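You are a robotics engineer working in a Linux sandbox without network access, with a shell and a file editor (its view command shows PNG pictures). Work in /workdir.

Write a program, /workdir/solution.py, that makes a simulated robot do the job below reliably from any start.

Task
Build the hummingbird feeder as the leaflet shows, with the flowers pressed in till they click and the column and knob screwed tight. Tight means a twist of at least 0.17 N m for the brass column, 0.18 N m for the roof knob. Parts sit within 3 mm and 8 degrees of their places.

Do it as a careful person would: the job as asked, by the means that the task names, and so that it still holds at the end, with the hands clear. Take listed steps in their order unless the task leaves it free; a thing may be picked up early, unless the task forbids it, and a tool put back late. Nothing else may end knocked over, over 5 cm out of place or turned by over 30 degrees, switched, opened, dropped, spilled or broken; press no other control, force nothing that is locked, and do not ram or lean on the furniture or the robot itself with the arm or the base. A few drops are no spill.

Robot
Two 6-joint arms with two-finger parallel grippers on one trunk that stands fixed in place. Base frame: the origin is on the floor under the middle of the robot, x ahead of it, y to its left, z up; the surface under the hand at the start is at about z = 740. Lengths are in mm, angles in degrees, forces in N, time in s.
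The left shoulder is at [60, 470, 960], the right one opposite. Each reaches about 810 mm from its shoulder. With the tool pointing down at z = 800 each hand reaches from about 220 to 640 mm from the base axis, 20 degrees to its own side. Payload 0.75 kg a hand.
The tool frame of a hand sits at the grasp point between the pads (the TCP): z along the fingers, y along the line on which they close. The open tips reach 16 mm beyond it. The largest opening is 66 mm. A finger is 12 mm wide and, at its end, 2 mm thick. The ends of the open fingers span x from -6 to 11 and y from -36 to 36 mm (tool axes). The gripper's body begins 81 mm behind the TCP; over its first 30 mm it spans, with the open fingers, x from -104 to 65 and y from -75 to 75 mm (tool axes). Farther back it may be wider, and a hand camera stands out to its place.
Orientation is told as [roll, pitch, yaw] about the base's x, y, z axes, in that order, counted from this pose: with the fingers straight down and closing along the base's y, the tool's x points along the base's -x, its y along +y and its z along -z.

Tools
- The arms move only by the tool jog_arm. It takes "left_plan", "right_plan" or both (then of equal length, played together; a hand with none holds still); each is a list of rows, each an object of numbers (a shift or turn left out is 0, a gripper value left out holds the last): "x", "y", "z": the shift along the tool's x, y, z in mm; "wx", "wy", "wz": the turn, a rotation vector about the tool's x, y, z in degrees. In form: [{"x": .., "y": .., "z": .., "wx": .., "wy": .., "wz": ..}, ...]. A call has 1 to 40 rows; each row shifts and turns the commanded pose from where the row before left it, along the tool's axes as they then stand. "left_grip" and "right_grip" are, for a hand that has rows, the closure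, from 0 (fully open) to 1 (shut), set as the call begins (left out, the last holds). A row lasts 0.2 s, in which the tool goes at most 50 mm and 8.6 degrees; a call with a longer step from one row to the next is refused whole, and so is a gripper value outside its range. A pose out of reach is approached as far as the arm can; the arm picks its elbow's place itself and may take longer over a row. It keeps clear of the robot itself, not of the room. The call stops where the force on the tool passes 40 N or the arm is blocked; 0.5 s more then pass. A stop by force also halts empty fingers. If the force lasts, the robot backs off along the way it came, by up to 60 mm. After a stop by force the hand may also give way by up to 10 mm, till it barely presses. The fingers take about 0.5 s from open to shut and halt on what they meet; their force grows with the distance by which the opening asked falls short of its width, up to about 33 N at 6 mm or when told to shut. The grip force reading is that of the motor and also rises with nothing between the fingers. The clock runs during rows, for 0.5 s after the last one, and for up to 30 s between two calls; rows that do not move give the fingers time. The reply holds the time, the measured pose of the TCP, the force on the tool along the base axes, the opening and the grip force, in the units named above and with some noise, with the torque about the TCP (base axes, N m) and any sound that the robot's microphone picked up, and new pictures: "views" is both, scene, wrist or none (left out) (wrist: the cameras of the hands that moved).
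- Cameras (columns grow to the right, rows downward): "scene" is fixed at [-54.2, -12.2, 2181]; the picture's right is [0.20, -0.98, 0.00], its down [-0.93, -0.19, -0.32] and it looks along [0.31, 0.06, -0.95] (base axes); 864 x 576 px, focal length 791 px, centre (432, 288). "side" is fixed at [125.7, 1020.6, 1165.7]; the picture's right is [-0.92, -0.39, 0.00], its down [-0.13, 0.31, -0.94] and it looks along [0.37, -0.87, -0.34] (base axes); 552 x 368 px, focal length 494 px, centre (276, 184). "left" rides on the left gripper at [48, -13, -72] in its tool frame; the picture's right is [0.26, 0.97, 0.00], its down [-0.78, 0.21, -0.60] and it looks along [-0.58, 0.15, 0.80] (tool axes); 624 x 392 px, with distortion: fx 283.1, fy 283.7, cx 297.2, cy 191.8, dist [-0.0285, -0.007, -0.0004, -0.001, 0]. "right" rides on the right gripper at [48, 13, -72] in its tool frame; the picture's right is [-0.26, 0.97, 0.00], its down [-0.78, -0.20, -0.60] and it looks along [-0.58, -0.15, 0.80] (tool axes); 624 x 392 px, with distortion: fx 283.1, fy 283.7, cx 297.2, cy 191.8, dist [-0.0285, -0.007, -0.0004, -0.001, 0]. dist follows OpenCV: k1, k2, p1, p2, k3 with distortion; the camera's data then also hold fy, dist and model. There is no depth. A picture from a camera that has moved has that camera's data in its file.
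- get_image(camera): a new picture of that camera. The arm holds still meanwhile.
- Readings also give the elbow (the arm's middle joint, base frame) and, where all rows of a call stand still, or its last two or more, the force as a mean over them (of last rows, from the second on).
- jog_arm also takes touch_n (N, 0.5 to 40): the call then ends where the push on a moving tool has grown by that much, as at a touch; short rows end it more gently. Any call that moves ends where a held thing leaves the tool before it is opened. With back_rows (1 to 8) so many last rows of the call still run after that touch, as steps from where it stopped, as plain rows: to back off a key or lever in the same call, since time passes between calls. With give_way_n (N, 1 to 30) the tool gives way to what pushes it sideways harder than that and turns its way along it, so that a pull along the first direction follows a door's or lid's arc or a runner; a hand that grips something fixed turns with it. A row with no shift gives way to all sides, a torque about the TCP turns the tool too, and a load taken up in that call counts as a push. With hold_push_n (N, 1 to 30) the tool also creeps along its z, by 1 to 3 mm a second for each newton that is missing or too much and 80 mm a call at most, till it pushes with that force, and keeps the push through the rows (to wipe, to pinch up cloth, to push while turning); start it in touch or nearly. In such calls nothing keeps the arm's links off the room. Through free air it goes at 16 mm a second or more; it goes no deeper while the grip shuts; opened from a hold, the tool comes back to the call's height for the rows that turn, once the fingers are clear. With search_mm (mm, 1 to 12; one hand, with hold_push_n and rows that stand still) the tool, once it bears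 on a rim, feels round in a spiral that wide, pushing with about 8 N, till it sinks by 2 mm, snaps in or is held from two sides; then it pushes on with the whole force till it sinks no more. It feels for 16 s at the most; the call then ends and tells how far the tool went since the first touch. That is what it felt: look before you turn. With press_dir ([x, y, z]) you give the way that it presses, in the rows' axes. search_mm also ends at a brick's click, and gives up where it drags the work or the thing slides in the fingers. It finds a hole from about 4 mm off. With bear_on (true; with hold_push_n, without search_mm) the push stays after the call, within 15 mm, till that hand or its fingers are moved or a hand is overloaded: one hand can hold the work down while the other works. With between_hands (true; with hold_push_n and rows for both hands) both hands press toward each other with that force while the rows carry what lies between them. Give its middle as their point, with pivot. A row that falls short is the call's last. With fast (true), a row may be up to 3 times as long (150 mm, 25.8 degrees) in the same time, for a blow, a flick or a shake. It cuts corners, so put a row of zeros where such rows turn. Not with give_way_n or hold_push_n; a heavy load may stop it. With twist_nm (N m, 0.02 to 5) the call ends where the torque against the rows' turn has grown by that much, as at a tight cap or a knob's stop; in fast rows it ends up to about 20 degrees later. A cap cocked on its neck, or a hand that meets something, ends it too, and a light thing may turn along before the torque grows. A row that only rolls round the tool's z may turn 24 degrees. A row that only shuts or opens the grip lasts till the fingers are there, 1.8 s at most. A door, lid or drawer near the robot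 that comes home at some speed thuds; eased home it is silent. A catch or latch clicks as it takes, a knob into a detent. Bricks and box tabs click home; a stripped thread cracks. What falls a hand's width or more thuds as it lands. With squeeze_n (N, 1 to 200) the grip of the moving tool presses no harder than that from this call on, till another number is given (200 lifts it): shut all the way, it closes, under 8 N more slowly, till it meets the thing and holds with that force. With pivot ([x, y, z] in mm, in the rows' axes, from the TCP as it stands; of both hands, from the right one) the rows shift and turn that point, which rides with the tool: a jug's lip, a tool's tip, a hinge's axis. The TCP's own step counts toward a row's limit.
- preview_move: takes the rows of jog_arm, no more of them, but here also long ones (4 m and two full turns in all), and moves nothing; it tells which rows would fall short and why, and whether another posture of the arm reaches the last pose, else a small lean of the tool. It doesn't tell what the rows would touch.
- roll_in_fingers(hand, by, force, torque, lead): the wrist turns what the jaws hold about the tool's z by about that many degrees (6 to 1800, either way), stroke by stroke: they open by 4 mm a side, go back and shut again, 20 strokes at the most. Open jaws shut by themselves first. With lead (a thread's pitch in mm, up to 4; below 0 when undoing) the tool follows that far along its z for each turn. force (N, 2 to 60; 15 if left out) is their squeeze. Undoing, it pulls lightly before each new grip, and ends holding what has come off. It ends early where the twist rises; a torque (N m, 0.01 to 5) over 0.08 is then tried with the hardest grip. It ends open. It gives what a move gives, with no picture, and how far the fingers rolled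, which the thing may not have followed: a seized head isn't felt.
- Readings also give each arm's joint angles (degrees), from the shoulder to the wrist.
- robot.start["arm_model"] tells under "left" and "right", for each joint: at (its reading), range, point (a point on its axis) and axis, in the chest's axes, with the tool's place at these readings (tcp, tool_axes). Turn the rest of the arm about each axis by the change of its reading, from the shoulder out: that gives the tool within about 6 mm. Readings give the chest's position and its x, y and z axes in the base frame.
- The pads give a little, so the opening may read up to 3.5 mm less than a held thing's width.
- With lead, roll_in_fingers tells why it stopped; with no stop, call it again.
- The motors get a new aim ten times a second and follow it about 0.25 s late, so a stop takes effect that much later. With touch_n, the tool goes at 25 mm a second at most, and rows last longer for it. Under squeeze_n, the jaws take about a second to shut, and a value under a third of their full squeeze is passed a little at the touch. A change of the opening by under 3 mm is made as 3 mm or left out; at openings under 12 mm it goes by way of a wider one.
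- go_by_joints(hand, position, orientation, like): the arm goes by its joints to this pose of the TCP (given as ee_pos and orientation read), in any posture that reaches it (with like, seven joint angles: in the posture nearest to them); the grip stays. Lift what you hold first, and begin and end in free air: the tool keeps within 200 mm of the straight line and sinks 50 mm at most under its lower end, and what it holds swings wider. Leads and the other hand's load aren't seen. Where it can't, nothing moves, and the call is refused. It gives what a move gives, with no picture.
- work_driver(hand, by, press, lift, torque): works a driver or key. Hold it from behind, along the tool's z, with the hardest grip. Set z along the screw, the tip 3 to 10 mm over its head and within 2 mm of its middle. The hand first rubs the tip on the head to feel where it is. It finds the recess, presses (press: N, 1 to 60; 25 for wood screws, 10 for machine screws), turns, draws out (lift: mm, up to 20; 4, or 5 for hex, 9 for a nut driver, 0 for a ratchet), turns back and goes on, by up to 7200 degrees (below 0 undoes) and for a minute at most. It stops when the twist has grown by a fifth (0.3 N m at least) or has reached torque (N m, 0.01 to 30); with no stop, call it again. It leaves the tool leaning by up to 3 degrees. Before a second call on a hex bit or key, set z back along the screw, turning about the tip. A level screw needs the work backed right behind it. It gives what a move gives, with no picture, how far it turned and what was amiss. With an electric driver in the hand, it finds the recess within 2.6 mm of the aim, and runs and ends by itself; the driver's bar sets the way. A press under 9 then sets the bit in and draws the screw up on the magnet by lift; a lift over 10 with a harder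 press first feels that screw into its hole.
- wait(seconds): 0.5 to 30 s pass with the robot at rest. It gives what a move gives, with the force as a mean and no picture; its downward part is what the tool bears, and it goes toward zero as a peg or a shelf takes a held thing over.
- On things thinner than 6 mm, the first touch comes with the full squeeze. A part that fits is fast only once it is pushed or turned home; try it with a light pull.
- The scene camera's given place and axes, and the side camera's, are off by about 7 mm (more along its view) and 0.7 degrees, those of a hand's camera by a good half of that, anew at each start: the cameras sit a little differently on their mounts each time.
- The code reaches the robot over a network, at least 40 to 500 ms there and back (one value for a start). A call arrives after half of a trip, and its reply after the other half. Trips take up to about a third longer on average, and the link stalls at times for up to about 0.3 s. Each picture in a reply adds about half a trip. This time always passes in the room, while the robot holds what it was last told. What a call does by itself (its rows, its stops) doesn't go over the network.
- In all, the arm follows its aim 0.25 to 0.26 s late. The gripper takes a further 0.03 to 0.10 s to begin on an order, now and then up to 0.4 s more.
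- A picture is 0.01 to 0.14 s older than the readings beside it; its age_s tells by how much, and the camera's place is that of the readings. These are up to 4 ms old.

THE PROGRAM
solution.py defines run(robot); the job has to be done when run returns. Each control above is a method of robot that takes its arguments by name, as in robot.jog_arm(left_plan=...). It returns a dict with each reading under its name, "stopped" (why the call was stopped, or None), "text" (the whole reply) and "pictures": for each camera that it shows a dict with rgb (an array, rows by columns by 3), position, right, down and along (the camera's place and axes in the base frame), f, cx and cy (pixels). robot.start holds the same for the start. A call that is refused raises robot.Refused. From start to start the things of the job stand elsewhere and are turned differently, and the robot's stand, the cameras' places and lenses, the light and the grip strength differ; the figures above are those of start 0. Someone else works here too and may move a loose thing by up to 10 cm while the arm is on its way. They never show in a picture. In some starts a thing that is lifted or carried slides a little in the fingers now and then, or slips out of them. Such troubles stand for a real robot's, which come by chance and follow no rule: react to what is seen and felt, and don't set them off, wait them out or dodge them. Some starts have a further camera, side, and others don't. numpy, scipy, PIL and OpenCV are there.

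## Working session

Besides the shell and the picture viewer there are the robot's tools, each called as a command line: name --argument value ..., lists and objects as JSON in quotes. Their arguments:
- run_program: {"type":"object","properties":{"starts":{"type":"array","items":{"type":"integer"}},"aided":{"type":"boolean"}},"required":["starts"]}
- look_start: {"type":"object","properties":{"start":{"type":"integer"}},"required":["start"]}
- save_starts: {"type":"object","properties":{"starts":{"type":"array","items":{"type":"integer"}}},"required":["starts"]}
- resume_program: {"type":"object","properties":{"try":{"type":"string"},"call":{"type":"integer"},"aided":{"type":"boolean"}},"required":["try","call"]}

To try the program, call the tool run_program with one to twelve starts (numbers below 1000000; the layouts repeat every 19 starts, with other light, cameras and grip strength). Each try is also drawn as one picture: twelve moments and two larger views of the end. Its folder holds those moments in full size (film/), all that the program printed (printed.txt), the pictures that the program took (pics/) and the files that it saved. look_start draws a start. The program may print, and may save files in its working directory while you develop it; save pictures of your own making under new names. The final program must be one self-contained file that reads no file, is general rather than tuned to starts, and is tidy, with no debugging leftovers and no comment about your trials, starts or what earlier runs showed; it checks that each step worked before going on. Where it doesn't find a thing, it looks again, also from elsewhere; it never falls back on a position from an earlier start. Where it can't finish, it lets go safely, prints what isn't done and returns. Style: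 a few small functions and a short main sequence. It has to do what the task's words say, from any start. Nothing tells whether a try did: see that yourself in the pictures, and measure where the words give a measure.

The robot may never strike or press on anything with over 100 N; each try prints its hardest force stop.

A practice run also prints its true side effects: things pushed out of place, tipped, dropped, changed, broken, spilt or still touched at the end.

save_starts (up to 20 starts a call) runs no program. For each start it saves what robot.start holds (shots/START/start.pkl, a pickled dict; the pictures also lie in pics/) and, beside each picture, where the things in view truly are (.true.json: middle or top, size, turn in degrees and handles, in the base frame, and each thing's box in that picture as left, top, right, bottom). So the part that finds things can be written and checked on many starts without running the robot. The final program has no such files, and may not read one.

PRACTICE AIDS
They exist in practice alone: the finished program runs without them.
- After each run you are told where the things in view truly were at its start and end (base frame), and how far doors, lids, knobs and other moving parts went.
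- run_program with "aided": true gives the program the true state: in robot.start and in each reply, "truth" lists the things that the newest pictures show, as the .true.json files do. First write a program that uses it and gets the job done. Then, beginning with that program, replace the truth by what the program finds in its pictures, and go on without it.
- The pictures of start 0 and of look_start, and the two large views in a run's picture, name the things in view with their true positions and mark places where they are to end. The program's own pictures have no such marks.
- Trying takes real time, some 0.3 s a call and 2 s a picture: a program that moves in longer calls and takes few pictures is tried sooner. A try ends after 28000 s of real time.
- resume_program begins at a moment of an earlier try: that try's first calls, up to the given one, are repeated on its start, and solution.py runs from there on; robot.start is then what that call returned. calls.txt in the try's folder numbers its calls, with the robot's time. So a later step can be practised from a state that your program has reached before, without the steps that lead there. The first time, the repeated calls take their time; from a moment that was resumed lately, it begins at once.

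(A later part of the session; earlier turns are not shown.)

```bash
cd /workdir; cat devkit.py fn.sh pv.py pk.py dev.py dev2.py; ls runs | tail -12; ls runs/045_start21
```

```text
"""dev harness: logging robot wrapper, checkpoints, overlays"""
import sys,pickle,os,time,glob
sys.path.insert(0,'/workdir/src')
import numpy as np,cv2
np.set_printoptions(precision=2,suppress=True,linewidth=220)
CAP=1800
class Logged:
    def __init__(s,robot,n0=0):
        s._r=robot;s.start=robot.start;s.Refused=robot.Refused;s.n=n0;s.f=open('calls.log','w');s.truth=robot.start.get('truth');s.clock=robot.start['clock']
    def note(s,arm,rep):
        if arm.side+'_moment' in rep:
            with open('trace.txt','a') as f: print(s.n,int(arm.side=='left'),*arm.q,*arm.aim,*rep[arm.side+'_wrist_force'],*rep[arm.side+'_moment'],file=f)
    def remarks(s,rep):
        return ' / '.join(l for l in rep['text'].split('\n') if not l.startswith(('left_','right_','clock','chest','left joints','right joints','truth','stops so far')))
    def __getattr__(s,name):
        if name.startswith('_'): raise AttributeError(name)
        def f(**kw):
            if s.n>CAP: raise RuntimeError('call cap')
            s.n+=1;rep=getattr(s._r,name)(**kw);s.clock=rep.get('clock',s.clock)
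            if rep.get('truth'): s.truth=rep['truth']
            h=kw.get('hand') or kw.get('camera') or ('left' if 'left_plan' in kw else 'right')
            k={a:(len(b) if a.endswith('_plan') else b) for a,b in kw.items()}
            print(s.n,round(s.clock,1),name,k,'|',*[rep.get(h+x) for x in('_ee_pos','_orientation','_wrist_force','_moment','_width','_finger_force')],'|',rep.get('stopped'),s.remarks(rep),file=s.f,flush=True)
            return rep
        return f
def save(job,name):
    r=job.robot
    import d_parts as D
    class P(pickle.Pickler):
        def persistent_id(s,o): return 'robot' if o is r else o.name if type(o).__name__=='Kind' and o in D.KINDS else None
    for a in job.arms: a.reply={k:v for k,v in a.reply.items() if k!='pictures'}
    if name!='survey': job.views=None
    P(open(f'state_{name}.pkl','wb')).dump((r.n,job));print('== checkpoint',name,'call',r.n,'t',round(r.clock))
def load(robot,path):
    import d_parts as D
    KN={k.name:k for k in vars(D).values() if isinstance(k,D.Kind)}
    class U(pickle.Unpickler):
        def persistent_load(s,k): return robot if k=='robot' else KN[k]
    n,job=U(open(path,'rb')).load()
    if robot is not None: robot.n=n
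    for v in list(getattr(job,'views',None) or [])+list(getattr(job,'shots',None) or []):
        if hasattr(v,'others'): v.other_hand=v.others[0]
    for p in job.loose+job.built: p.handle=None
    return job
def overlay(view,items,name=None,scale=2):
    from a_geometry import apply
    im=cv2.resize(view.rgb,None,fx=scale,fy=scale,interpolation=cv2.INTER_CUBIC)
    for S,T in items:
        X,U,N=view.outline(S,T,[o for o in items if o[0] is not S])
        for u in U: cv2.circle(im,tuple((((u+.5)*scale-.5)*16).astype(int)),12,(0,255,255),-1,cv2.LINE_AA,4)
    if name: cv2.imwrite(name,im[...,::-1])
    return im
TN={'feeder foot':'FOOT','ant moat':'MOAT','bamboo spacer':'SPACER','perch ring':'PERCH','nectar basin':'BASIN','feeder cover':'COVER','feeder roof':'ROOF','feeder flower':'FLOWER','brass column':'COLUMN','roof knob':'KNOB'}
def truth_parts(things):
    import d_parts as D
    out=[]
    for t in things:
        if t['name'] in TN:
            k=getattr(D,TN[t['name']]);out.append(D.Part(k,D.pose(t['centre'])@D.spin('z',t['yaw'])@D.spin('y',t['tilt'])@D.lift(-t['size'][2]/2)))
    return out
def layout(n):
    import json
    th={}
    for f in sorted(glob.glob(f'/workdir/shots/{n%19}/pics/*.true.json')):
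        for t in json.load(open(f))['things']: th[(t['name'],tuple(t['centre']))]=t
    return list(th.values())
def picfile(run,call):
    """picture file of a get_image call of a run (call numbers of calls.log)"""
    calls=[int(l.split()[0]) for l in open(f'/workdir/runs/{run}/calls.log') if ' get_image ' in l]
    files=sorted((f for f in glob.glob(f'/workdir/runs/{run}/pics/*.png') if not os.path.basename(f).startswith('000')),key=lambda f:int(os.path.basename(f).split('_')[0]))
    return files[len(files)-len(calls)+calls.index(call)]
def reply_at(run,call):
    """q, width of both arms at a call"""
    q={}
    for l in open(f'/workdir/runs/{run}/trace.txt'):
        v=l.split()
        if int(v[0])<=call: q['left' if v[1]=='1' else 'right']=np.array(v[2:8],float)
    w={}
    for l in open(f'/workdir/runs/{run}/calls.log'):
        if int(l.split()[0])<=call and 'jog_arm' in l:
            w['left' if 'left_plan' in l else 'right']=float(l.split('|')[1].split()[-2])
    return q,w
def view_at(job,run,call):
    import json,b_vision as B,c_arm as C
    f=picfile(run,call);p=json.load(open(f[:-3]+'json'));p['rgb']=cv2.imread(f)[...,::-1].copy()
    q,w=reply_at(run,call)
    for a in job.arms: a.q=q.get(a.side,a.q);a.width=w.get(a.side,a.width)
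    arm=job.arms[0 if 'left' in f.split('/')[-1] else 1]
    v=B.View(arm,p)
    v.other_hand=(B.finger_lumps(arm.other.width)+[B.Lump(C.BODY)],arm.other.tool())
    return v
c () 
{ 
    awk -v a=$2 -v b=$3 '$1>=a&&$1<=b' runs/$1/calls.log | sed 's/jog_arm//; s/right_//g; s/left_//g; s/| None//; s/None //g; s/, .squeeze_n.: 200//' | cut -c1-${4:-200}
}
q () 
{ 
    awk -v a=$2 -v b=$3 '$1>=a&&$1<=b{printf "%s %s q:",$1,$2; for(i=3;i<=8;i++) printf " %.0f",$i; printf "  aim:"; for(i=9;i<=14;i++) printf " %.0f",$i; print ""}' runs/$1/trace.txt
}
qq () 
{ 
    awk -v a=$2 -v b=$3 '$1>=a&&$1<=b{printf "%s %s q:",$1,$2; for(i=3;i<=8;i++) printf " %.2f",$i; printf "  lead:"; for(i=9;i<=14;i++) printf " %.2f",$i-$(i-6); printf "  F"; for(i=15;i<=17;i++) printf " %.0f",$i; print ""}' runs/$1/trace.txt
}
import sys
from devkit import *
from mont import mont
run=sys.argv[1];calls=[int(a) for a in sys.argv[2:]]
mont([picfile(run,c) for c in calls],'v/m.png',2 if len(calls)<5 else 3,1 if len(calls)<5 else .8)
import re,sys,glob
for r in sorted(glob.glob(f'runs/{sys.argv[1]}*')):
    out='';n=0;part=''
    for l in open(r+'/log.txt'):
        if l.startswith('  plan') :
            part=l.split()[1];m=re.search(r'(left|right) tilt (\S+)',l);tag=f'|{part[:3]}{m[1][0].upper()}{m[2]} '
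        if l.startswith('   peck'):
            g=re.findall(r'\[([^\]]*)\]',l);z=float(g[-2].split()[2]);n+=1
            out+=tag;tag=''
            if z<=(-7 if part=='flower' else -3): out+=f'{n} ';n=0
        elif n: out+=f'{n}x ';n=0
        if l.startswith('Trouble'): out+='T '
    print(r[9:],out)
import sys
sys.path.insert(0,'/workdir')
from exp import *
def run(robot):
    quiet(lambda: h_build.run(Logged(robot)))
import sys
sys.path.insert(0,'/workdir')
from exp import *
def shove(job):
    """dev: emulate the mover by sliding the feeder off its site"""
    if getattr(job,'shoved',None)==len(job.built): return
    job.shoved=len(job.built);here=job.foot.pose[:2,3]
    best=None
    for d in ring(50,0,24)[:,:2]:
        s=here+d;sp=min([leeway(job,p.kind,p.middle()[:2],s[None])[0] for p in job.loose]+[0]);cl=cKDTree(job.clutter[:,:2]).query(s)[0]
        near=min(norm(s-a.shoulder[:2]) for a in job.arms)
        c=min(near,550)+min(0,sp+35)*3+min(0,cl-70)*5-abs(d[0])*.3+min(0,s[0]-job.edge-55)*5+min(0,job.wall-75-s[0])*5
        if best is None or c>best[0]: best=c,s
    job.site=best[1];print('SHOVE',here,'->',job.site,[(t['centre'],t['yaw'],t['tilt']) for t in job.robot.truth if 'foot' in t['name']])
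    slide(job)
    print('SHOVED',job.foot.pose[:3,3],bearing(job.foot.pose[:,0]).round(),job.badly_placed(),[(t['centre'],t['yaw'],t['tilt']) for t in job.robot.truth if 'foot' in t['name']])
def run(robot):
    k=int(abs(robot.start['pictures']['left']['rgb'].sum()))%3
    for at in ((13,4),(13,6),(14,3))[k]: h_build.STEPS.insert(at,('shove',shove))
    quiet(lambda: h_build.run(Logged(robot)))
044_start8
044_start9
045_start20
045_start21
045_start22
045_start23
045_start24
045_start26
045_start31
045_start32
045_start35
045_start36
calls.log
calls.txt
film
film.png
log.txt
pics
printed.txt
solution.py
state_1.pkl
state_10.pkl
state_11.pkl
state_12.pkl
state_13.pkl
state_2.pkl
state_3.pkl
state_4.pkl
state_5.pkl
state_6.pkl
state_7.pkl
state_8.pkl
state_9.pkl
state_survey.pkl
trace.txt
```

```bash
cd /workdir; grep -n -v "^   drag\|^   press\|^   stroke" runs/045_start21/log.txt | cut -c1-210 | sed -n 1,175p
```

```text
1:calibration 2998 1205 567 0.142
2:calibration 3200 1179 613 0.148
3:== checkpoint survey call 76 t 260
4:  site [514.37  41.35] -> [408.54  95.  ] [512. 664.] 79.0 room 111.0
5:  plan spacer left tilt 0 final [444. 320. 740.] cost 0 here 0
6:  seen [-1.45  1.55  1.1  -0.07  0.25  0.1 ] 0.8 0.22
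7:  gripped 28.1 [-0.28  0.41 -0.45]
8:  hold [ 0.99  0.18 -1.21 -0.04 -0.2  -0.  ] 0.77 28.1
9:  set down [ 2.71 -0.42  1.12 -0.18 -0.48 -0.01] [1.0, 1.0, 7.6]
10:  plan flower left tilt 0 final [544. 350. 740.] cost 0 here 0
11:  seen [-1.51  0.18  0.68  0.08 -0.2   1.33] 0.68 0.22
12:  gripped 26.2 [-0.25 -0.35  0.08]
13:  hold [ 0.74  0.13 -0.12  0.1   2.66  0.2 ] 0.67 26.2
14:  set down [-0.66 -0.65 -0.37 -0.08  0.1  -0.07] [-9.0, 2.9, 12.8]
15:  plan foot left tilt 30 final [409.  95. 740.] cost 5 here 0
16:  track [-0.26 -0.37  0.25 -0.16  0.25  0.28] other hold  top [-0.  -0.   0.2  0.4] [0.61]
17:  gripped 12.2 [-1.71 -1.08  0.49]
24:  track [ 0.48  1.12 -0.05  0.03  0.07  0.33] other [ 0.29 -0.9  -1.39] hold  top [-0.   0.  -0.   0.5] [0.57]
25:== checkpoint 1 call 136 t 386
26:  plan ant moat left tilt 45 final [407.  91. 766.] cost 28 here 13
27:  rebase left [-0.3 -2.1 -0.2  0.4 -0.3 -0.2]
28:  seen [ 1.02 -0.17  0.06 -0.03  0.23  0.25] 0.75 0.37
29:  gripped 25.1 [ 0.57  0.1  -0.11]
30:  rebase left [ 0.5  1.9 -0.1  1.5 -1.  -1.2]
31:  hold [-0.89  0.17  0.02  0.14 -0.21 -0.15] 0.82 25.1
32:  track [ 1.63 -2.25  0.57 -0.05 -0.09 -0.64] other [-0.17  1.99 -1.24] [-0.71 -0.75 -0.69] hold [-0.04  0.    0.03  0.06 -0.12 -0.01] top [ 0.  -0.   0.4 -1. ] [0.62 0.54]
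33:   peck [ 1.2 -0.8 -1.1] [ 0.6 -0.  -6.5] [-3.7, 2.6, -0.4]
34:   peck [ 0.3 -0.4  0.6] [-1.6  0.4 -4. ] [3.5, -1.5, 2.2]
35:  lowered 1 [-1.04  0.65  0.49  0.03  0.21  0.14] [-7.0, 5.4, 4.1]
36:  track [-0.11  0.45 -0.15  0.17  0.35  0.53] other [-0.22 -2.15 -0.54] hold  top [ 0.   0.2  0.3 -0. ] [0.66 0.75]
37:  top 0.75 0.45 0.3
38:== checkpoint 2 call 180 t 461
39:  plan spacer left tilt 35 final [410.  95. 800.] cost 18 here 7
40:  seen [ 1.2  -0.43  0.4  -0.02  0.54 -0.19] 0.72 0.24
41:  gripped 27.0 [-0.27 -0.62  0.22]
42:  hold [-0.44  0.13 -0.38  0.18 -0.21 -0.13] 0.73 27.0
43:  track [ 1.31 -1.84 -0.11 -0.07 -0.09 -0.59] other [-0.09  1.55 -3.32] [-0.57 -0.43 -0.98] hold [-0.02  0.02  0.05  0.06 -0.02 -0.04] top [-0. -0.  0.  0.] [0.68 0.57 0.62]
44:   peck [ 0.8 -0.4 -3.5] [0.5, -1.7, 2.1]
45:   peck [0.6 0.1 0.8] [-1.1  0.6 -7.7] [-0.2, 0.5, 1.6]
46:  lowered 1 [ 0.15 -0.18  1.53 -0.1  -0.11 -0.14] [-0.1, -1.0, 6.3]
47:  track [0.05 0.5  0.37 0.08 0.18 0.6 ] other [ 0.21 -1.52 -0.95] hold  top [-0.   0.   0.6 -0. ] [0.6  0.74 0.65]
48:  top 0.65 0.39 0.7
49:== checkpoint 3 call 217 t 534
50:  plan perch ring left tilt 0 final [410.  95. 834.] cost 0 here 0
51:  seen [-0.55  0.7  -1.36  0.02  0.08  0.36] 0.74 0.27
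52:  gripped 24.7 [-0.1  -0.24 -0.55]
53:  hold [-0.84  0.18 -1.28  0.14  0.42  0.32] 0.7 24.7
54:  track [-0.84 -1.77  0.14 -0.01  0.02  0.36] other [-1.95  2.11  0.35] [ 0.98 -0.75 -0.86] hold [ 0.05 -0.01 -0.09 -0.01 -0.1   0.02] top [-0.1 -0.1 -0.9  0. ] [0.6  0.56 0.72 0.59]
55:   peck [ 0.6 -1.  -1. ] [-1.2  0.8 -7.5] [2.9, -2.9, 2.6]
56:   peck [-0.3 -0.8  0.5] [ 1.5  1.  -2.9] [ 1.3  1.2 -6. ] [1.4, -2.6, 2.1]
57:  lowered 1 [-0.49 -0.28 -0.03 -0.09  0.19  0.28] [2.0, -2.6, 7.4]
58:  track [-0.22 -0.02  0.79 -0.02 -0.1  -0.7 ] other [ 0.39  0.61 -2.62] hold  top [-0.   0.  -0.2 -0.7] [0.57 0.   0.   0.55]
59:  top 0.55 0.35 -0.3
60:== checkpoint 4 call 259 t 607
61:SHOVE [409.78  96.1 ] -> [416.31  46.53] [([415.0, 96.0, 824.0], -134.0, 0)]
62:  wire grasp right 4 tilt 36 heading 104 shift [  6.53 -49.57   0.  ] -83 [42. 50. 60. 39. 55. 10.]
63:  track [ 0.27  2.52 -0.9  -0.36 -0.02 -0.37] other hold  top [-0.3  0.1 -0.8 -1.7] [0.59 0.34 0.   0.7 ]
64:  gripped 6.1 [ 0.34  1.05 -0.26]
71:  track [-0.93 -0.09 -0.43 -0.33  0.08  1.28] other [ 2.37 -2.01 -0.07] hold  top [-0.3  0.1 -0.1  1.1] [0.61 0.12 0.   0.55]
72:SHOVED [416.07  39.54 739.57] -45.0 True [([422.0, 41.0, 824.0], -134.0, 0)]
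73:== checkpoint 5 call 282 t 644
74:  site [416.07  39.54] -> [408.54  95.  ] [512. 664.] 24.0 room 92.0
75:  wire grasp left 12 tilt 36 heading -92 shift [-7.53 55.46  0.  ] 98 [-33.  30. 100. -51.  39.   6.]
76:  track [ 0.22 -0.45 -0.49  0.25  0.32  0.71] other hold  top [ 0.3 -0.2  0.3  0.9] [0.57 0.54 0.   0.63]
77:  gripped 7.2 [-0.52 -0.33  0.56]
82:  track [-0.09  0.9   0.83 -0.21  0.14  0.78] other [ 0.63 -0.47 -2.  ] hold  top [-0.1  0.1  0.1 -0.3] [0.37 0.31 0.   0.38]
83:Trouble: the feeder is not where it was
84:TROUBLE at call 308
85:  found feeder [425.08  58.85 740.09] 5.0 0.56
86:  track [ 1.23 -0.52 -1.31 -0.13  0.29  1.02] other [ 0.74 -0.4   0.54] [-1.11  2.94 -1.9 ] [-1.44  2.6  -1.88] hold  top [ 0.4 -0.1  1.1  1.3] [0.69 0.82 0.   0.65]
87:  site [425.76  58.  ] -> [413.54  95.  ] [515. 666.] 26.0 room 110.0
88:  wire grasp left 21 tilt 36 heading -84 shift [-12.22  37.     0.  ] 108 [-32.  27. 107. -54.  32.   4.]
89:  track [0.33 0.19 0.04 0.09 0.17 1.18] other hold  top [ 0.2 -0.3  0.5  1.3] [0.59 0.51 0.   0.63]
90:  gripped 7.2 [ 0.22 -0.43  0.61]
95:  track [ 0.03 -0.58 -0.02  0.23  0.3   0.47] other [-0.19  2.8  -3.1 ] hold  top [ 0.2 -0.   0.1  0.6] [0.65 0.6  0.   0.68]
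96:  plan basin left tilt 0 final [415.  95. 854.] cost 0 here 0
97:  seen [ 0.89  1.13 -0.81 -0.15 -0.01 -0.62] 0.83 0.26
98:  gripped 25.1 [ 0.82  0.21 -0.84]
99:  hold [-0.88  0.4  -0.48  0.64 -0.   -0.27] 0.72 25.1
100:  track [ 1.99  0.86 -1.1   0.01 -0.15  0.04] other [ 0.34  0.14 -0.01] [-2.22  3.68 -2.21] hold [ 0.02  0.03 -0.    0.11 -0.05 -0.09] top [ 0.1  0.  -0.4  0.6] [0.48 0.   0.   0.68 0.54]
101:   peck [-0.5  0.6 -3.8] [4.5, -4.5, 1.7]
102:   peck [-0.8  0.5 -1.3] [-0.9  0.6 -2.3] [-0.6  1.  -5.1] [1.9, -1.8, 2.8]
103:  lowered 1 [-0.33  0.01  2.61  0.    0.    0.21] [-0.5, -0.1, 1.9]
104:  track [ 0.49  0.01 -1.16 -0.04  0.09  0.45] other [-1.37  2.43 -2.35] hold  top [-0.1  0.3  1.6 -0.2] [0.5  0.   0.   0.63 0.63]
105:  top 0.63 0.4 1.4
106:== checkpoint 6 call 378 t 828
107:  plan cover right tilt 35 final [416.  96. 881.] cost 14 here 3
108:  seen [-1.37 -0.44 -1.03  0.1   0.03 -0.06] 0.85 0.57
109:  gripped 25.5 [-0.02  0.63 -0.85]
110:  hold [-7.32 -0.09  3.87 -0.04  0.03  0.1 ] 0.54 25.5
111:  track [-0.1   2.9   0.18 -0.11  0.24 -0.09] other [-0.12 -1.5   1.02] [ 1.35 -1.81 -0.64] hold [-0.48 -0.11  0.65 -0.    0.11  0.01] top [-0.2  0.2  0.8 -0.4] [0.5  0.   0.   0.62 0.58 0.43]
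112:   peck [ 0.3  1.1 -2.2] [-0.2  0.2 -5.4] [-0.8, -1.8, 0.8]
113:   peck [-0.2  0.2 -0.2] [-0.  -0.3 -1.6] [ 0.1 -0.1 -1.7] [ 0.2 -0.1 -1.8] [0.0, -1.7, 14.3]
114:   peck [ 0.2  0.5 -1.4] [ 0.4  0.7 -1.5] [ 0.2  0.6 -1.4] [ 0.5  0.7 -1.5] [2.1, 3.4, 14.4]
115:   peck [0.4 1.1 0.8] [ 0.   0.9 -1.5] [ 0.1  0.9 -1.6] [ 0.3  1.2 -1.6] [1.6, 3.0, 12.4]
116:   peck [-0.  0.  0.] [ 0.   0.1 -1.6] [ 0.1  0.2 -1.7] [ 0.2  0.2 -1.7] [-0.9, -0.6, 13.4]
117:   peck [ 0.6  1.  -1.8] [ 1.   1.4 -1.8] [ 1.1  1.5 -1.8] [ 1.1  1.4 -1.8] [0.1, 0.8, 12.4]
118:   peck [-0.7  0.6 -1.8] [-0.1  1.3 -1.8] [-0.1  1.3 -1.8] [-0.2  1.1 -1.8] [-3.1, -2.6, 13.5]
119:   peck [ 1.3 -0.1  3.8] [ 1.  -0.2 -1.5] [ 1.  -0.3 -1.5] [ 1.1 -0.3 -1.6] [-5.9, -8.7, 7.1]
120:   peck [ 0.9  0.9 -1.8] [ 0.9  1.  -1.8] [ 1.   1.1 -1.8] [ 1.   1.  -1.9] [0.7, 2.3, 11.1]
121:   peck [-0.7  0.4 -0.2] [-0.9  0.3 -0.2] [-1.1 -0.5 -0.7] [-1.5 -1.  -1.1] [-1.5, 1.4, -1.0]
122:   peck [2.1 0.1 2.1] [ 2.1 -0.1 -1.7] [ 2.2 -0.1 -1.7] [ 2.4 -0.  -1.8] [2.1, 4.2, 12.7]
123:  hold [-0.67  0.1   0.83 -0.08 -0.26 -0.25] 0.74 25.5
124:  rebase left [-0.3  1.8 -0.8 -0.3 -0.3  0.1]
125:  track [-1.72  0.6  -0.08 -0.16  0.36  0.06] other [ 1.18 -0.79  0.42] [ 2.28 -0.04  0.19] hold [ 0.01  0.03  0.02  0.08 -0.27 -0.07] top [-0.2  0.   0.5 -0.4] [0.55 0.   0.   0.62 0.61 0.48]
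126:   peck [ 0.1  1.5 -1.8] [-0.4  0.2 -4.7] [-0.5, -0.6, -1.0]
127:   peck [ 0.4  0.3 -1.2] [ 0.6  1.  -1.7] [ 0.4  0.7 -1.7] [ 0.7  0.8 -1.9] [0.3, 0.3, 12.1]
128:   peck [-0.3 -0.2 -1.3] [ 0.   0.3 -1.5] [-1.1  0.2 -2.5] [-1.2  0.2 -2.6] [3.6, 3.4, 2.9]
129:   peck [-1.5  2.2 -4.4] [-0.1, 0.7, 1.8]
130:  lowered 1 [-0.77  0.1  -0.35 -0.05  0.07  0.01] [1.7, 2.3, 2.1]
131:  track [ 0.8   0.08 -0.36  0.05  0.02 -0.88] other [-2.33 -0.43  0.93] hold  top [-0.1 -0.1 -0.1 -0.9] [0.39 0.   0.   0.56 0.27 0.47]
132:  top 0.47 0.25 -0.1
133:== checkpoint 7 call 520 t 1036
134:  plan flower left tilt 20 final [456.  71. 875.] cost 7 here 3
135:  seen [-0.21  2.23  0.22  0.02  0.08 -0.69] 0.7 0.45
136:  gripped 26.2 [-0.06 -0.52  0.76]
137:  rebase left [-0.6 -2.6  1.3  0.1 -0.1 -0.4]
138:  hold [-1.03  0.25  0.57 -0.69 -0.27  0.28] 0.71 26.2
139:  track [ 2.17  1.35 -0.74 -0.08 -0.2   0.08] other [-2.82  1.59 -0.19] [-1.61  1.3  -1.06] hold [ 0.02 -0.01 -0.05 -0.39  0.07  0.1 ] top [-0.   0.2 -1.2 -0.2] [0.32 0.   0.   0.6  0.21 0.74 0.64]
140:   peck [-0.8  0.2 -1.8] [-0.9  0.5 -5.4] [-0.9  0.8 -6.7] [-1.   1.2 -8.6] [5.8, -5.9, 3.6]
149:== checkpoint 8 call 563 t 1113
150:  plan flower left tilt 30 final [440. 131. 873.] cost 7 here 0
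151:  seen [ 0.24 -0.86 -0.12  0.52 -0.16  1.34] 0.67 0.34
152:  gripped 26.2 [ 1.18 -1.86  2.06]
153:  hold [-2.89  0.31 -2.78  0.67  2.1  -0.32] 0.65 26.2
154:  track [ 0.12  0.8  -0.17 -0.24  0.19  0.93] other [-1.53 -0.98  0.28] [-0.99 -0.75 -1.57] hold [ 0.07 -0.01 -0.17  0.37 -0.16 -0.1 ] top [ 0.  -0.   0.1  0.8] [0.37 0.   0.   0.37 0.12 0.43 0.54]
155:   peck [ 2.2 -2.4  3.2] [ 1.9 -2.1  1. ] [ 1.7 -2.1  0.1] [ 1.7 -2.1 -0.1] [3.4, -0.7, 7.6]
156:   peck [-0.9  0.4 -1.9] [-2.4  1.1 -5.8] [-3.   2.  -7.8] [2.7, -0.8, 2.7]
164:== checkpoint 9 call 610 t 1191
165:  plan flower left tilt 0 final [379. 118. 875.] cost 0 here 0
166:  seen [ 0.72  2.78  0.66  0.03 -0.18  0.9 ] 0.75 0.21
167:  gripped 26.2 [ 0.17 -0.75  0.72]
168:  rebase left [-0.2 -0.9  0.7  1.8 -0.5 -1.1]
169:  hold [-0.57  0.1  -0.74  0.19  1.77 -0.08] 0.72 26.2
170:  track [ 0.55 -0.19 -0.74 -0.08  0.34  0.66] other [ 1.88  1.26 -1.13] [-0.05  2.72 -1.67] hold [ 0.14 -0.01 -0.27  0.03  0.14 -0.03] top [-0.1  0.   1.1  1.3] [0.52 0.46 0.   0.5  0.63 0.41 0.57]
171:   peck [ 1.2 -0.1  0.9] [1.3, -1.4, 15.1]
172:   peck [ 1.  -1.2  0.4] [ 1.3 -1.1 -0. ] [ 1.6 -0.9 -0.3] [2.5, -3.1, 15.3]
173:   peck [ 1.4 -0.6  0.1] [ 1.4 -0.8 -0.2] [ 1.5 -0.7 -0.5] [ 1.5 -0.4 -0.6] [1.5, -2.2, 11.8]
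174:   peck [-0.  -1.2  1.2] [-1.  -0.1 -1.9] [-2.1  1.1 -6.1] [-2.3  1.4 -7.9] [-1.2, 1.3, 1.7]
182:== checkpoint 10 call 671 t 1290
183:  plan flower right tilt 25 final [393.  59. 876.] cost 9 here 3
184:  seen [-1.12  0.7  -0.35  0.44 -0.11  1.18] 0.71 0.73
185:  gripped 26.2 [-1.01 -0.22 -0.02]
186:  hold [-0.07 -0.08 -0.84 -0.36  2.51  0.38] 0.72 26.2
187:  track [-0.7   0.85 -0.14 -0.07  0.25 -0.18] other [ 0.22 -1.   -0.09] [ 0.85 -0.92  0.85] hold [ 0.43  0.17 -0.69 -0.28  1.    0.21] top [ 0.2 -0.2  0.3  0.8] [0.4  0.27 0.   0.65 0.25 0.61 0.6 ]
188:   peck [-0.2  0.  -3.9] [ 0.2  0.7 -3.9] [ 0.2  0.5 -4. ] [ 0.1  0.5 -4. ] [2.4, 2.7, 9.5]
189:   peck [ 0.9  1.  -2.5] [ 1.1  1.3 -4. ] [ 1.2  1.2 -4. ] [ 0.7  0.7 -4. ] [-2.2, -1.9, 8.4]
190:   peck [-0.7 -0.1 -3.5] [-0.7  0.  -3.9] [-0.6 -0.  -4. ] [-0.8 -0.2 -4. ] [0.6, 2.2, 11.5]
191:   peck [-0.1 -0.1 -3.8] [ 0.3  1.2 -4. ] [ 1.2  2.4 -3.9] [ 1.3  2.5 -4. ] [0.0, -2.8, 13.0]
192:   peck [-0.3  0.4 -2.2] [-0.6 -0.1 -3.9] [-0.5  0.  -4. ] [-0.3  0.1 -4.2] [1.5, 1.1, 12.0]
193:   peck [ 0.3 -0.3 -4. ] [ 0.4 -0.1 -4. ] [ 0.4 -0.1 -4.1] [ 0.2 -0.5 -4.1] [0.0, -0.3, 7.0]
194:   peck [ 0.7  0.1 -0.3] [ 0.8 -0.5 -3.9] [ 0.6 -0.8 -3.9] [ 0.5 -0.9 -4. ] [2.6, 2.9, 3.8]
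195:   peck [-0.5 -0.2 -2.8] [ 0.1  0.3 -4. ] [ 0.1  0.2 -4.1] [-0.  -0.1 -4.2] [0.6, 1.9, 10.9]
196:   peck [ 0.7  0.1 -2.4] [ 0.4  0.2 -3.4] [-0.1 -0.  -3.6] [-0.3 -0.5 -3.8] [4.6, 5.9, 4.7]
197:   peck [-0.5  0.4 -2.7] [-0.4 -1.  -3.7] [-0.3 -0.7 -4. ] [-0.2 -0.7 -4.1] [1.4, 1.2, 11.4]
198:  hold [-0.54 -0.32  0.81  0.21 -1.1   0.14] 0.75 26.2
199:  rebase left [ 0.6  1.4 -1.  -1.3 -2.   0.7]
200:  track [-0.05  0.56 -0.25 -0.07  0.02 -0.43] other [-0.51 -0.24  0.41] [-0.46 -0.74  1.2 ] hold [ 0.16  0.01 -0.31  0.2   0.08  0.2 ] top [ 0.1 -0.   0.2 -1. ] [0.38 0.55 0.   0.61 0.3  0.57 0.58]
201:   peck [ 1.  -1.  -3.7] [ 1.2 -0.6 -4.1] [ 1.2 -0.5 -4.2] [ 1.  -0.7 -4.2] [5.2, 5.2, 12.1]
202:   peck [-0.2  0.8 -1.7] [ 0.   1.3 -3.3] [-0.1  1.3 -3.8] [-0.1  0.9 -4. ] [-2.1, -3.6, 6.0]
203:   peck [-1.   1.  -3.3] [-0.5  1.5 -4.2] [-0.4  1.4 -4.2] [-0.6  0.9 -4.3] [-1.1, -2.8, 7.9]
204:   peck [-0.5 -0.4 -3.6] [-0.2 -0.1 -3.9] [-0.1 -0.1 -4. ] [-0.1 -0.2 -4. ] [0.5, 0.0, 10.2]
205:   peck [-1.  -1.  -3.5] [-0.7 -0.7 -4. ] [-0.6 -0.5 -4.3] [-0.7 -0.6 -4.3] [-1.5, -2.5, 9.0]
206:   peck [-0.9 -1.7 -3.2] [ 0.3  0.2 -3.9] [ 0.3  0.1 -3.9] [ 0.4  0.3 -4. ] [2.8, 4.0, 14.3]
207:   peck [ 0.9  0.4 -2.5] [ 0.3  0.7 -4. ] [ 0.5  1.  -4.1] [ 0.5  0.7 -4.2] [-2.1, -3.7, 8.7]
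208:   peck [ 0.4 -0.7 -4. ] [ 0.3 -0.9 -4.1] [ 0.3 -0.9 -4.2] [ 0.4 -0.8 -4.3] [-1.9, -4.0, 11.2]
209:   peck [-0.4 -1.  -2.9] [ 0.9  1.1 -2.9] [ 0.7  1.1 -3.5] [ 0.7  1.2 -3.7] [0.6, 0.2, 7.9]
210:   peck [ 1.  -0.3 -2.1] [ 1.1  0.  -3.9] [ 1.2 -0.1 -4.1] [ 1.2 -0.1 -4.1] [1.7, 1.1, 11.7]
211:  hold [-0.22 -0.04  0.33  0.1  -0.21  0.02] 0.75 26.2
212:  track [-0.31  0.49  0.3  -0.01  0.18  0.2 ] other [ 0.1  -0.34 -0.69] [ 0.61 -0.58  0.35] hold [ 0.24  0.06 -0.38  0.09  0.4   0.1 ] top [ 0.  -0.   0.4  0.5] [0.45 0.6  0.   0.61 0.3  0.57 0.58]
213:   peck [-0.2  0.  -3.6] [ 0.8  0.9 -4.7] [ 0.9  0.8 -4.8] [ 0.8  0.7 -4.9] [-2.2, -2.7, 8.3]
214:   peck [ 1.   1.8 -0.3] [-0.7  1.1 -3.3] [-0.1  0.1 -4.3] [-0.2  0.1 -4.4] [-1.6, -3.9, 5.9]
215:   peck [-1.3 -0.7 -4.5] [-0.2  0.5 -4.9] [-0.2  0.4 -4.9] [-0.3 -0.4 -5. ] [-1.4, -3.1, 7.6]
216:   peck [-0.8 -0.6 -3.6] [ 0.6  1.5 -3.7] [ 0.7  1.3 -4.2] [ 0.8  1.6 -4.6] [-4.0, -4.9, 5.7]
217:   peck [-0.8  0.  -2.9] [-0.2 -0.7 -4.8] [-0.  -0.4 -5.1] [ 0.1 -0.3 -5.1] [0.3, 0.3, 12.9]
```

```bash
cd /workdir; grep -h calibration runs/04[45]_start*/log.txt | tr '\n' ';'; echo; grep -n -v "^   drag\|^   press\|^   stroke" runs/045_start21/log.txt | cut -c1-230 | sed -n 176,290p | awk '/peck/{n++; if(n>3 && n%4) next} !/peck/{n=0} {print}'; cat t28.py t31.py
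```

```text
calibration 2807 1218 697 0.131;calibration 3532 1457 773 0.101;calibration 3456 1547 747 0.112;calibration 3327 1445 812 0.115;calibration 3029 1270 633 0.128;calibration 2772 1138 517 0.109;calibration 3659 1427 762 0.125;calibration 2860 1147 557 0.138;calibration 3060 1211 637 0.135;calibration 3578 1304 744 0.119;calibration 3608 1349 690 0.154;calibration 3710 1524 855 0.11;calibration 3933 1501 836 0.117;calibration 2998 1205 567 0.142;calibration 3200 1179 613 0.148;calibration 3719 1402 735 0.13;calibration 3134 1089 476 0.13;calibration 2737 1080 571 0.129;calibration 2681 1026 543 0.1;calibration 3984 1671 1007 0.115;calibration 3246 1178 562 0.143;calibration 2767 1123 598 0.126;calibration 3856 1607 908 0.129;calibration 2852 1143 573 0.125;
218:   peck [2.  2.  1.3] [ 2.1 -0.2 -3.5] [ 2.1 -0.8 -4.7] [ 1.8 -1.2 -4.8] [-2.3, -4.1, 5.7]
219:   peck [ 0.7  0.7 -2.9] [ 0.9  0.5 -4.7] [ 0.7  0.2 -4.7] [ 0.2 -0.9 -4.9] [-2.8, -3.4, 7.6]
220:   peck [ 0.2 -0.5 -3.7] [ 0.7  0.2 -4.5] [ 0.7  0.2 -4.8] [ 1.   0.4 -4.9] [3.4, 4.3, 14.1]
221:   peck [ 0.1  0.8 -1.7] [ 0.1 -1.2 -4.6] [ 0.3 -1.  -4.9] [ 0.6 -0.9 -5.1] [-0.8, -1.1, 12.3]
223:Trouble: the flower does not go in
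224:TROUBLE at call 948
225:  rebase right [-0.2  1.6 -4.4 -0.1  1.2  1.2]
226:  found feeder [416.    95.27 740.18] -0.0 0.65
227:  track [-0.23  0.02  0.2  -0.01  0.31 -0.74] other [0.53 0.05 0.09] hold  top [-0.  -0.   0.9 -2.3] [0.64 0.71 0.   0.71 0.26 0.72]
228:  hold [-1.01 -0.32  1.73 -0.01 -1.05 -0.18] 0.76 26.2
229:  set down [ 2.17  1.68 -2.77  0.25 -0.49 -0.01] [1.5, 1.0, 3.0]
230:  no view from left
231:  rebase right [ 1.1  0.1 -0.5 -1.8  0.3  1.3]
232:  as expected? 0.68 [ 506.13 -131.08  739.2 ]
233:  plan flower right tilt 25 final [392.  60. 876.] cost 7 here 0
234:  seen [ 0.74  0.2  -0.59  0.23  0.04  0.66] 0.74 0.73
235:  gripped 0.0 [ 1.25  1.3  -1.25]
236:Trouble: the flower is not in the fingers
237:TROUBLE at call 987
238:  found feeder [415.46  94.98 739.96] -1.0 0.52
239:  track [ 0.06  0.98  0.21 -0.07  0.24  0.72] other [0.45 0.16 0.55] [-0.25  0.72 -1.54] [-1.63  2.68 -4.2 ] hold  top [ 0.  -0.1  0.7 -0.3] [0.59 0.69 0.   0.66 0.3  0.69]
240:  no view from left
241:  as expected? 0.0 [ 499.7 -132.3  738.5]
242:  table [(np.float64(0.69), array([ 584., -182.,  753.]))]
243:  found [('flower', array([ 583.28, -182.13,  766.35]), 177, np.float64(0.69))]
244:  plan flower right tilt -140 final [ 500. -140.  757.] cost 43 here 5
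245:  seen [ 0.04  1.42  0.01 -0.11  0.34 -0.24] 0.69 0.43
246:  gripped 15.2 [ 0.11  0.32 -1.3 ]
247:  hold [-0.47 -0.25  0.4   0.06  2.25  0.08] 0.69 15.2
248:  set down [ 1.89  2.25 -0.55  0.26 -0.72  0.47] [-0.7, 0.5, 8.2]
249:  no view from left
250:  rebase left [ 0.2 -1.3  1.8 -0.2 -1.   0.6]
251:  as expected? 0.08 [ 494.03 -139.45  756.04]
252:  table [(np.float64(0.7), array([ 484., -134.,  748.]))]
253:  found [('flower', array([ 473.19, -129.11,  742.37]), 65, np.float64(0.7))]
254:  plan flower right tilt 55 final [392.  60. 876.] cost 17 here 1
255:  seen [-0.22  0.88 -0.51  3.15  1.07 -1.58] 0.67 0.56
256:  gripped 25.8 [-1.41 -0.07 -5.07]
257:  hold [ 0.24 -0.28  1.65  0.34 -1.13 -0.46] 0.56 25.8
258:  track [-0.27  0.31 -0.21 -0.04  0.17  0.17] other [-0.09 -0.01  0.09] [ 0.48 -0.88  1.43] hold [ 0.11  0.02 -0.51  0.29 -0.52 -0.17] top [0.  0.1 0.2 0.7] [0.35 0.63 0.2  0.68 0.4  0.6  0.45]
259:   peck [ 0.8  0.1 -3.1] [ 1.3  0.1 -3.9] [ 1.4  0.1 -4. ] [ 1.4  0.1 -4.1] [-0.1, -1.0, 10.0]
260:   peck [ 0.6  0.8 -2.4] [ 0.4  0.3 -3.8] [ 0.7  0.5 -4.3] [ 0.6  0.4 -4.3] [-0.9, -2.7, 7.5]
261:   peck [ 1.8 -1.1 -3.4] [ 1.6 -1.2 -4.4] [ 1.5 -1.2 -4.5] [ 1.5 -1.2 -4.6] [0.9, 1.0, 11.2]
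262:   peck [ 0.5  0.3 -0.1] [ 0.4 -0.9 -4.1] [ 0.7 -0.8 -4.4] [ 0.7 -0.8 -4.5] [-1.7, -0.9, 7.9]
270:== checkpoint 11 call 1111 t 2078
271:  plan column right tilt 50 final [416.  96. 908.] cost 10 here 0
272:  seen [ 0.68  0.16  0.07 -0.2  -0.18 -0.36] 0.76 0.76
273:  gripped 23.9 [-0.12 -0.29  0.17]
274:  hold [ 0.81 -0.02  1.    0.64 -0.18  0.24] 0.69 23.9
275:  track [ 0.93  2.43 -0.71 -0.03  0.12 -0.03] other [-1.41 -2.85  0.28] [-0.65 -2.46  1.73] hold [ 0.07 -0.01 -0.1   0.22  0.09  0.15] top [ 0.2 -0.1  0.4  0. ] [0.35 0.   0.   0.68 0.28 0.69 0.54]
276:   peck [ 1.6 -0.4  0.7] [ 0.7 -0.4 -2.9] [ 0.9 -0.2 -2.9] [ 1.4  0.5 -3.1] [-1.8, -3.0, 10.0]
277:  lowered 1 [ 0.26 -0.18  7.04  0.23 -0.13 -0.16] [-3.9, -4.8, 11.2]
278:  track [-0.31 -0.21  0.39 -0.09 -0.04 -0.1 ] other [-0.47 -0.07  0.35] hold  top [-0.  -0.  -0.1  0.8] [0.   0.   0.   0.71 0.31 0.51 0.26]
279:  top 0.26 0.09 -0.1
280:Trouble: the column does not sit at its place
281:TROUBLE at call 1150
282:  found feeder [415.54  94.92 740.  ] -1.0 0.51
283:  track [-0.23  0.69  0.11  0.08  0.38  1.03] other [0.25 0.16 0.91] [-0.45  0.82 -1.23] [-1.75  3.06 -4.13] hold  top [-0.1 -0.3  0.4  0.5] [0.56 0.71 0.   0.63 0.33 0.66]
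284:  rebase left [-0.  -0.1 -2.   0.   0.6 -0.2]
285:  no view from right
286:  as expected? 0.07 [419.69  98.23 905.27]
287:  table [(np.float64(0.43), array([507., 208., 751.])), (np.float64(0.0), array([560., 434., 751.])), (np.float64(0.0), array([582., 398., 759.])), (np.float64(0.0), array([582., 452., 759.])), (np.float64(0.15), array([411., 
288:  found []
289:  rebase right [-0.3 -0.1 -0.1  1.7  0.2 -0.9]
290:  as expected? 0.08 [416.68  88.02 899.64]
291:  table [(np.float64(0.31), array([ 541., -506.,  759.])), (np.float64(0.26), array([ 395., -199.,  747.])), (np.float64(0.23), array([ 394., -137.,  746.])), (np.float64(0.11), array([ 431., -437.,  750.])), (np.float64(0.19)
292:  found []
293:  as expected? 0.09 [419.44 101.32 899.45]
294:  table [(np.float64(0.29), array([ 544., -518.,  757.])), (np.float64(0.27), array([ 486., -525.,  750.])), (np.float64(0.26), array([ 386., -167.,  756.])), (np.float64(0.11), array([ 430., -438.,  749.])), (np.float64(0.23)
295:  found []
296:Trouble: the column is nowhere to be seen
297:TROUBLE at call 1254
298:  found feeder [415.02  94.97 740.04] -1.0 0.52
299:  track [ 0.76  0.06 -0.12  0.06  0.34  0.01] other [0.76 0.28 0.8 ] [-0.61  2.91 -3.  ] [-1.87  3.55 -3.72] hold  top [ 0.  -0.2  0.5  0.5] [0.65 0.78 0.   0.72 0.38 0.69]
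300:  no view from right
301:  as expected? 0.08 [410.92 101.13 900.55]
302:  table [(np.float64(0.43), array([503., 206., 758.])), (np.float64(0.0), array([552., 434., 759.])), (np.float64(0.0), array([584., 452., 759.])), (np.float64(0.0), array([584., 462., 751.])), (np.float64(0.14), array([307., 
303:  found []
304:  rebase left [-0.2  0.1  0.6  2.  -0.  -1.5]
305:  as expected? 0.06 [415.05  90.39 903.86]
306:  table [(np.float64(0.31), array([ 542., -496.,  757.])), (np.float64(0.26), array([ 396., -199.,  749.])), (np.float64(0.25), array([ 386., -132.,  759.])), (np.float64(0.25), array([ 623., -515.,  758.])), (np.float64(0.1),
307:  found []
308:  as expected? 0.09 [421.1  100.29 898.76]
309:  table [(np.float64(0.3), array([ 549., -517.,  751.])), (np.float64(0.26), array([ 485., -525.,  753.])), (np.float64(0.27), array([390., -96., 751.])), (np.float64(0.13), array([ 427., -437.,  753.])), (np.float64(0.1), arr
310:  found []
311:Trouble: the column is nowhere to be seen
312:TROUBLE at call 1354
313:  found feeder [415.4   94.69 740.  ] -1.0 0.51
314:  track [0.47 0.68 0.22 0.11 0.38 0.29] other [0.38 0.21 0.91] [-0.56  1.65 -2.5 ] [-1.89  3.14 -4.04] hold  top [-0.  -0.3  0.4  0.4] [0.65 0.71 0.   0.66 0.31 0.67]
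315:  no view from right
316:  as expected? 0.08 [409.29 102.77 905.14]
317:  table [(np.float64(0.46), array([511., 204., 750.])), (np.float64(0.0), array([570., 442., 759.])), (np.float64(0.0), array([590., 440., 751.])), (np.float64(0.25), array([419., -83., 753.])), (np.float64(0.24), array([ 411.
318:  found []
319:  as expected? 0.07 [412.42  96.13 904.07]
320:  table [(np.float64(0.3), array([ 541., -493.,  759.])), (np.float64(0.26), array([ 386., -161.,  756.])), (np.float64(0.59), array([507., 206., 751.])), (np.float64(0.11), array([ 430., -436.,  752.])), (np.float64(0.19), ar
321:  found [('column', array([545.19, 223.27, 750.78]), 90, np.float64(0.59))]
322:  plan column left tilt -100 RELAY [372. 270. 751.] cost 79 here 4
323:  seen [-0.76  0.71  1.6   1.24  0.23 14.36] 0.65 0.22
324:  gripped 23.9 [-0.52 -0.17 -0.61]
325:  hold [-1.12  0.45  0.52 -0.28 -2.91  0.09] 0.6 23.9
326:  set down [ 1.98 -0.01  1.04  0.05 -0.37 -0.02] [-7.4, 4.2, 13.6]
327:  plan column left tilt 50 final [417.  94. 908.] cost 15 here 0
328:  seen [ -1.36   1.23  -0.31   0.33   0.46 -14.42] 0.68 0.26
329:  gripped 23.9 [-0.29 -0.41 -0.58]
330:  hold [  0.25   0.46  -0.7  -11.09   2.2   -9.38] 0.51 23.9
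331:  track [ 0.66  0.33 -0.44 -0.21 -0.06  0.04] other [ 0.99 -0.5   0.15] [-0.64  2.48 -1.46] hold [-0.12  0.02  0.12  0.52 -0.73  0.2 ] top [-0.   0.2 -1.1  0.1] [0.36 0.   0.   0.6  0.31 0.59 0.4 ]
332:   peck [ 0.2  0.2 -3.3] [-2.1, 1.2, -0.3]
333:  lowered 1 [0.19 1.03 0.71 0.22 0.36 0.35] [0.3, 1.2, 2.1]
334:  track [ 0.69  1.03 -0.38  0.1   0.22  0.  ] other [-1.86  3.47 -3.02] hold  top [ 0.  -0.1 -0.2 -0.5] [0.   0.   0.   0.64 0.3  0.79 0.72]
335:  top 0.72 0.4 -0.2
336:== checkpoint 12 call 1474 t 3326
337:  track [-0.18  0.26 -0.27  0.01  0.06  0.59] other hold  top [ 0.1  0.   0.1 -0.4] [0.   0.   0.   0.25 0.   0.71 0.69]
339:  track [ 0.11  0.18 -0.2  -0.07  0.15  0.11] other hold  top [ 0.1  0.  -0.3 -0.1] [0.   0.   0.   0.16 0.   0.67 0.58]
from devkit import *
from h_build import *
ims=[]
for f in sys.argv[1:]:
    job=load(None,f);V=job.shots;arm=V[0].arm
    part=job.built[-1];built=job.built[:-1]
    H=V[0].tool@arm.hold
    print(f,part.kind.name,H[:3,3],job.foot.pose[:3,3],round(lean(H),1),bearing(H[:,0])%90,bearing(job.foot.pose[:,0])%90)
    ims.append(np.hstack([overlay(v,[(p.kind.solids,p.pose) for p in built]+[(part.kind.solids,H)],scale=1.5)[:520,150:810] for v in V]))
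cv2.imwrite('v/m.png',np.vstack(ims)[...,::-1])
# re-run track on the saved shots of the last insertion, with and without the creep fix
from devkit import *
from h_build import *
import io,contextlib
for f in sys.argv[1:]:
  for fix in (0,1):
    job=load(None,f);V=job.shots;arm=V[0].arm
    if len(V)!=3 or V[1].arm is arm: break
    part=job.built.pop();arm.load=part;arm.q=V[0].q
    if not fix:
        for v in V[1:]: v.other_hand=(v.other_hand[0],V[0].tool)
    o=io.StringIO()
    with contextlib.redirect_stdout(o):
        job.track(V);sc=job.track(V)
    H=V[0].tool@arm.hold
    print(f[9:],part.kind.name,fix,(H[:3,3]-job.built[-1].pose[:3,3]).round(2),round(lean(H),1),sc.round(2))
```

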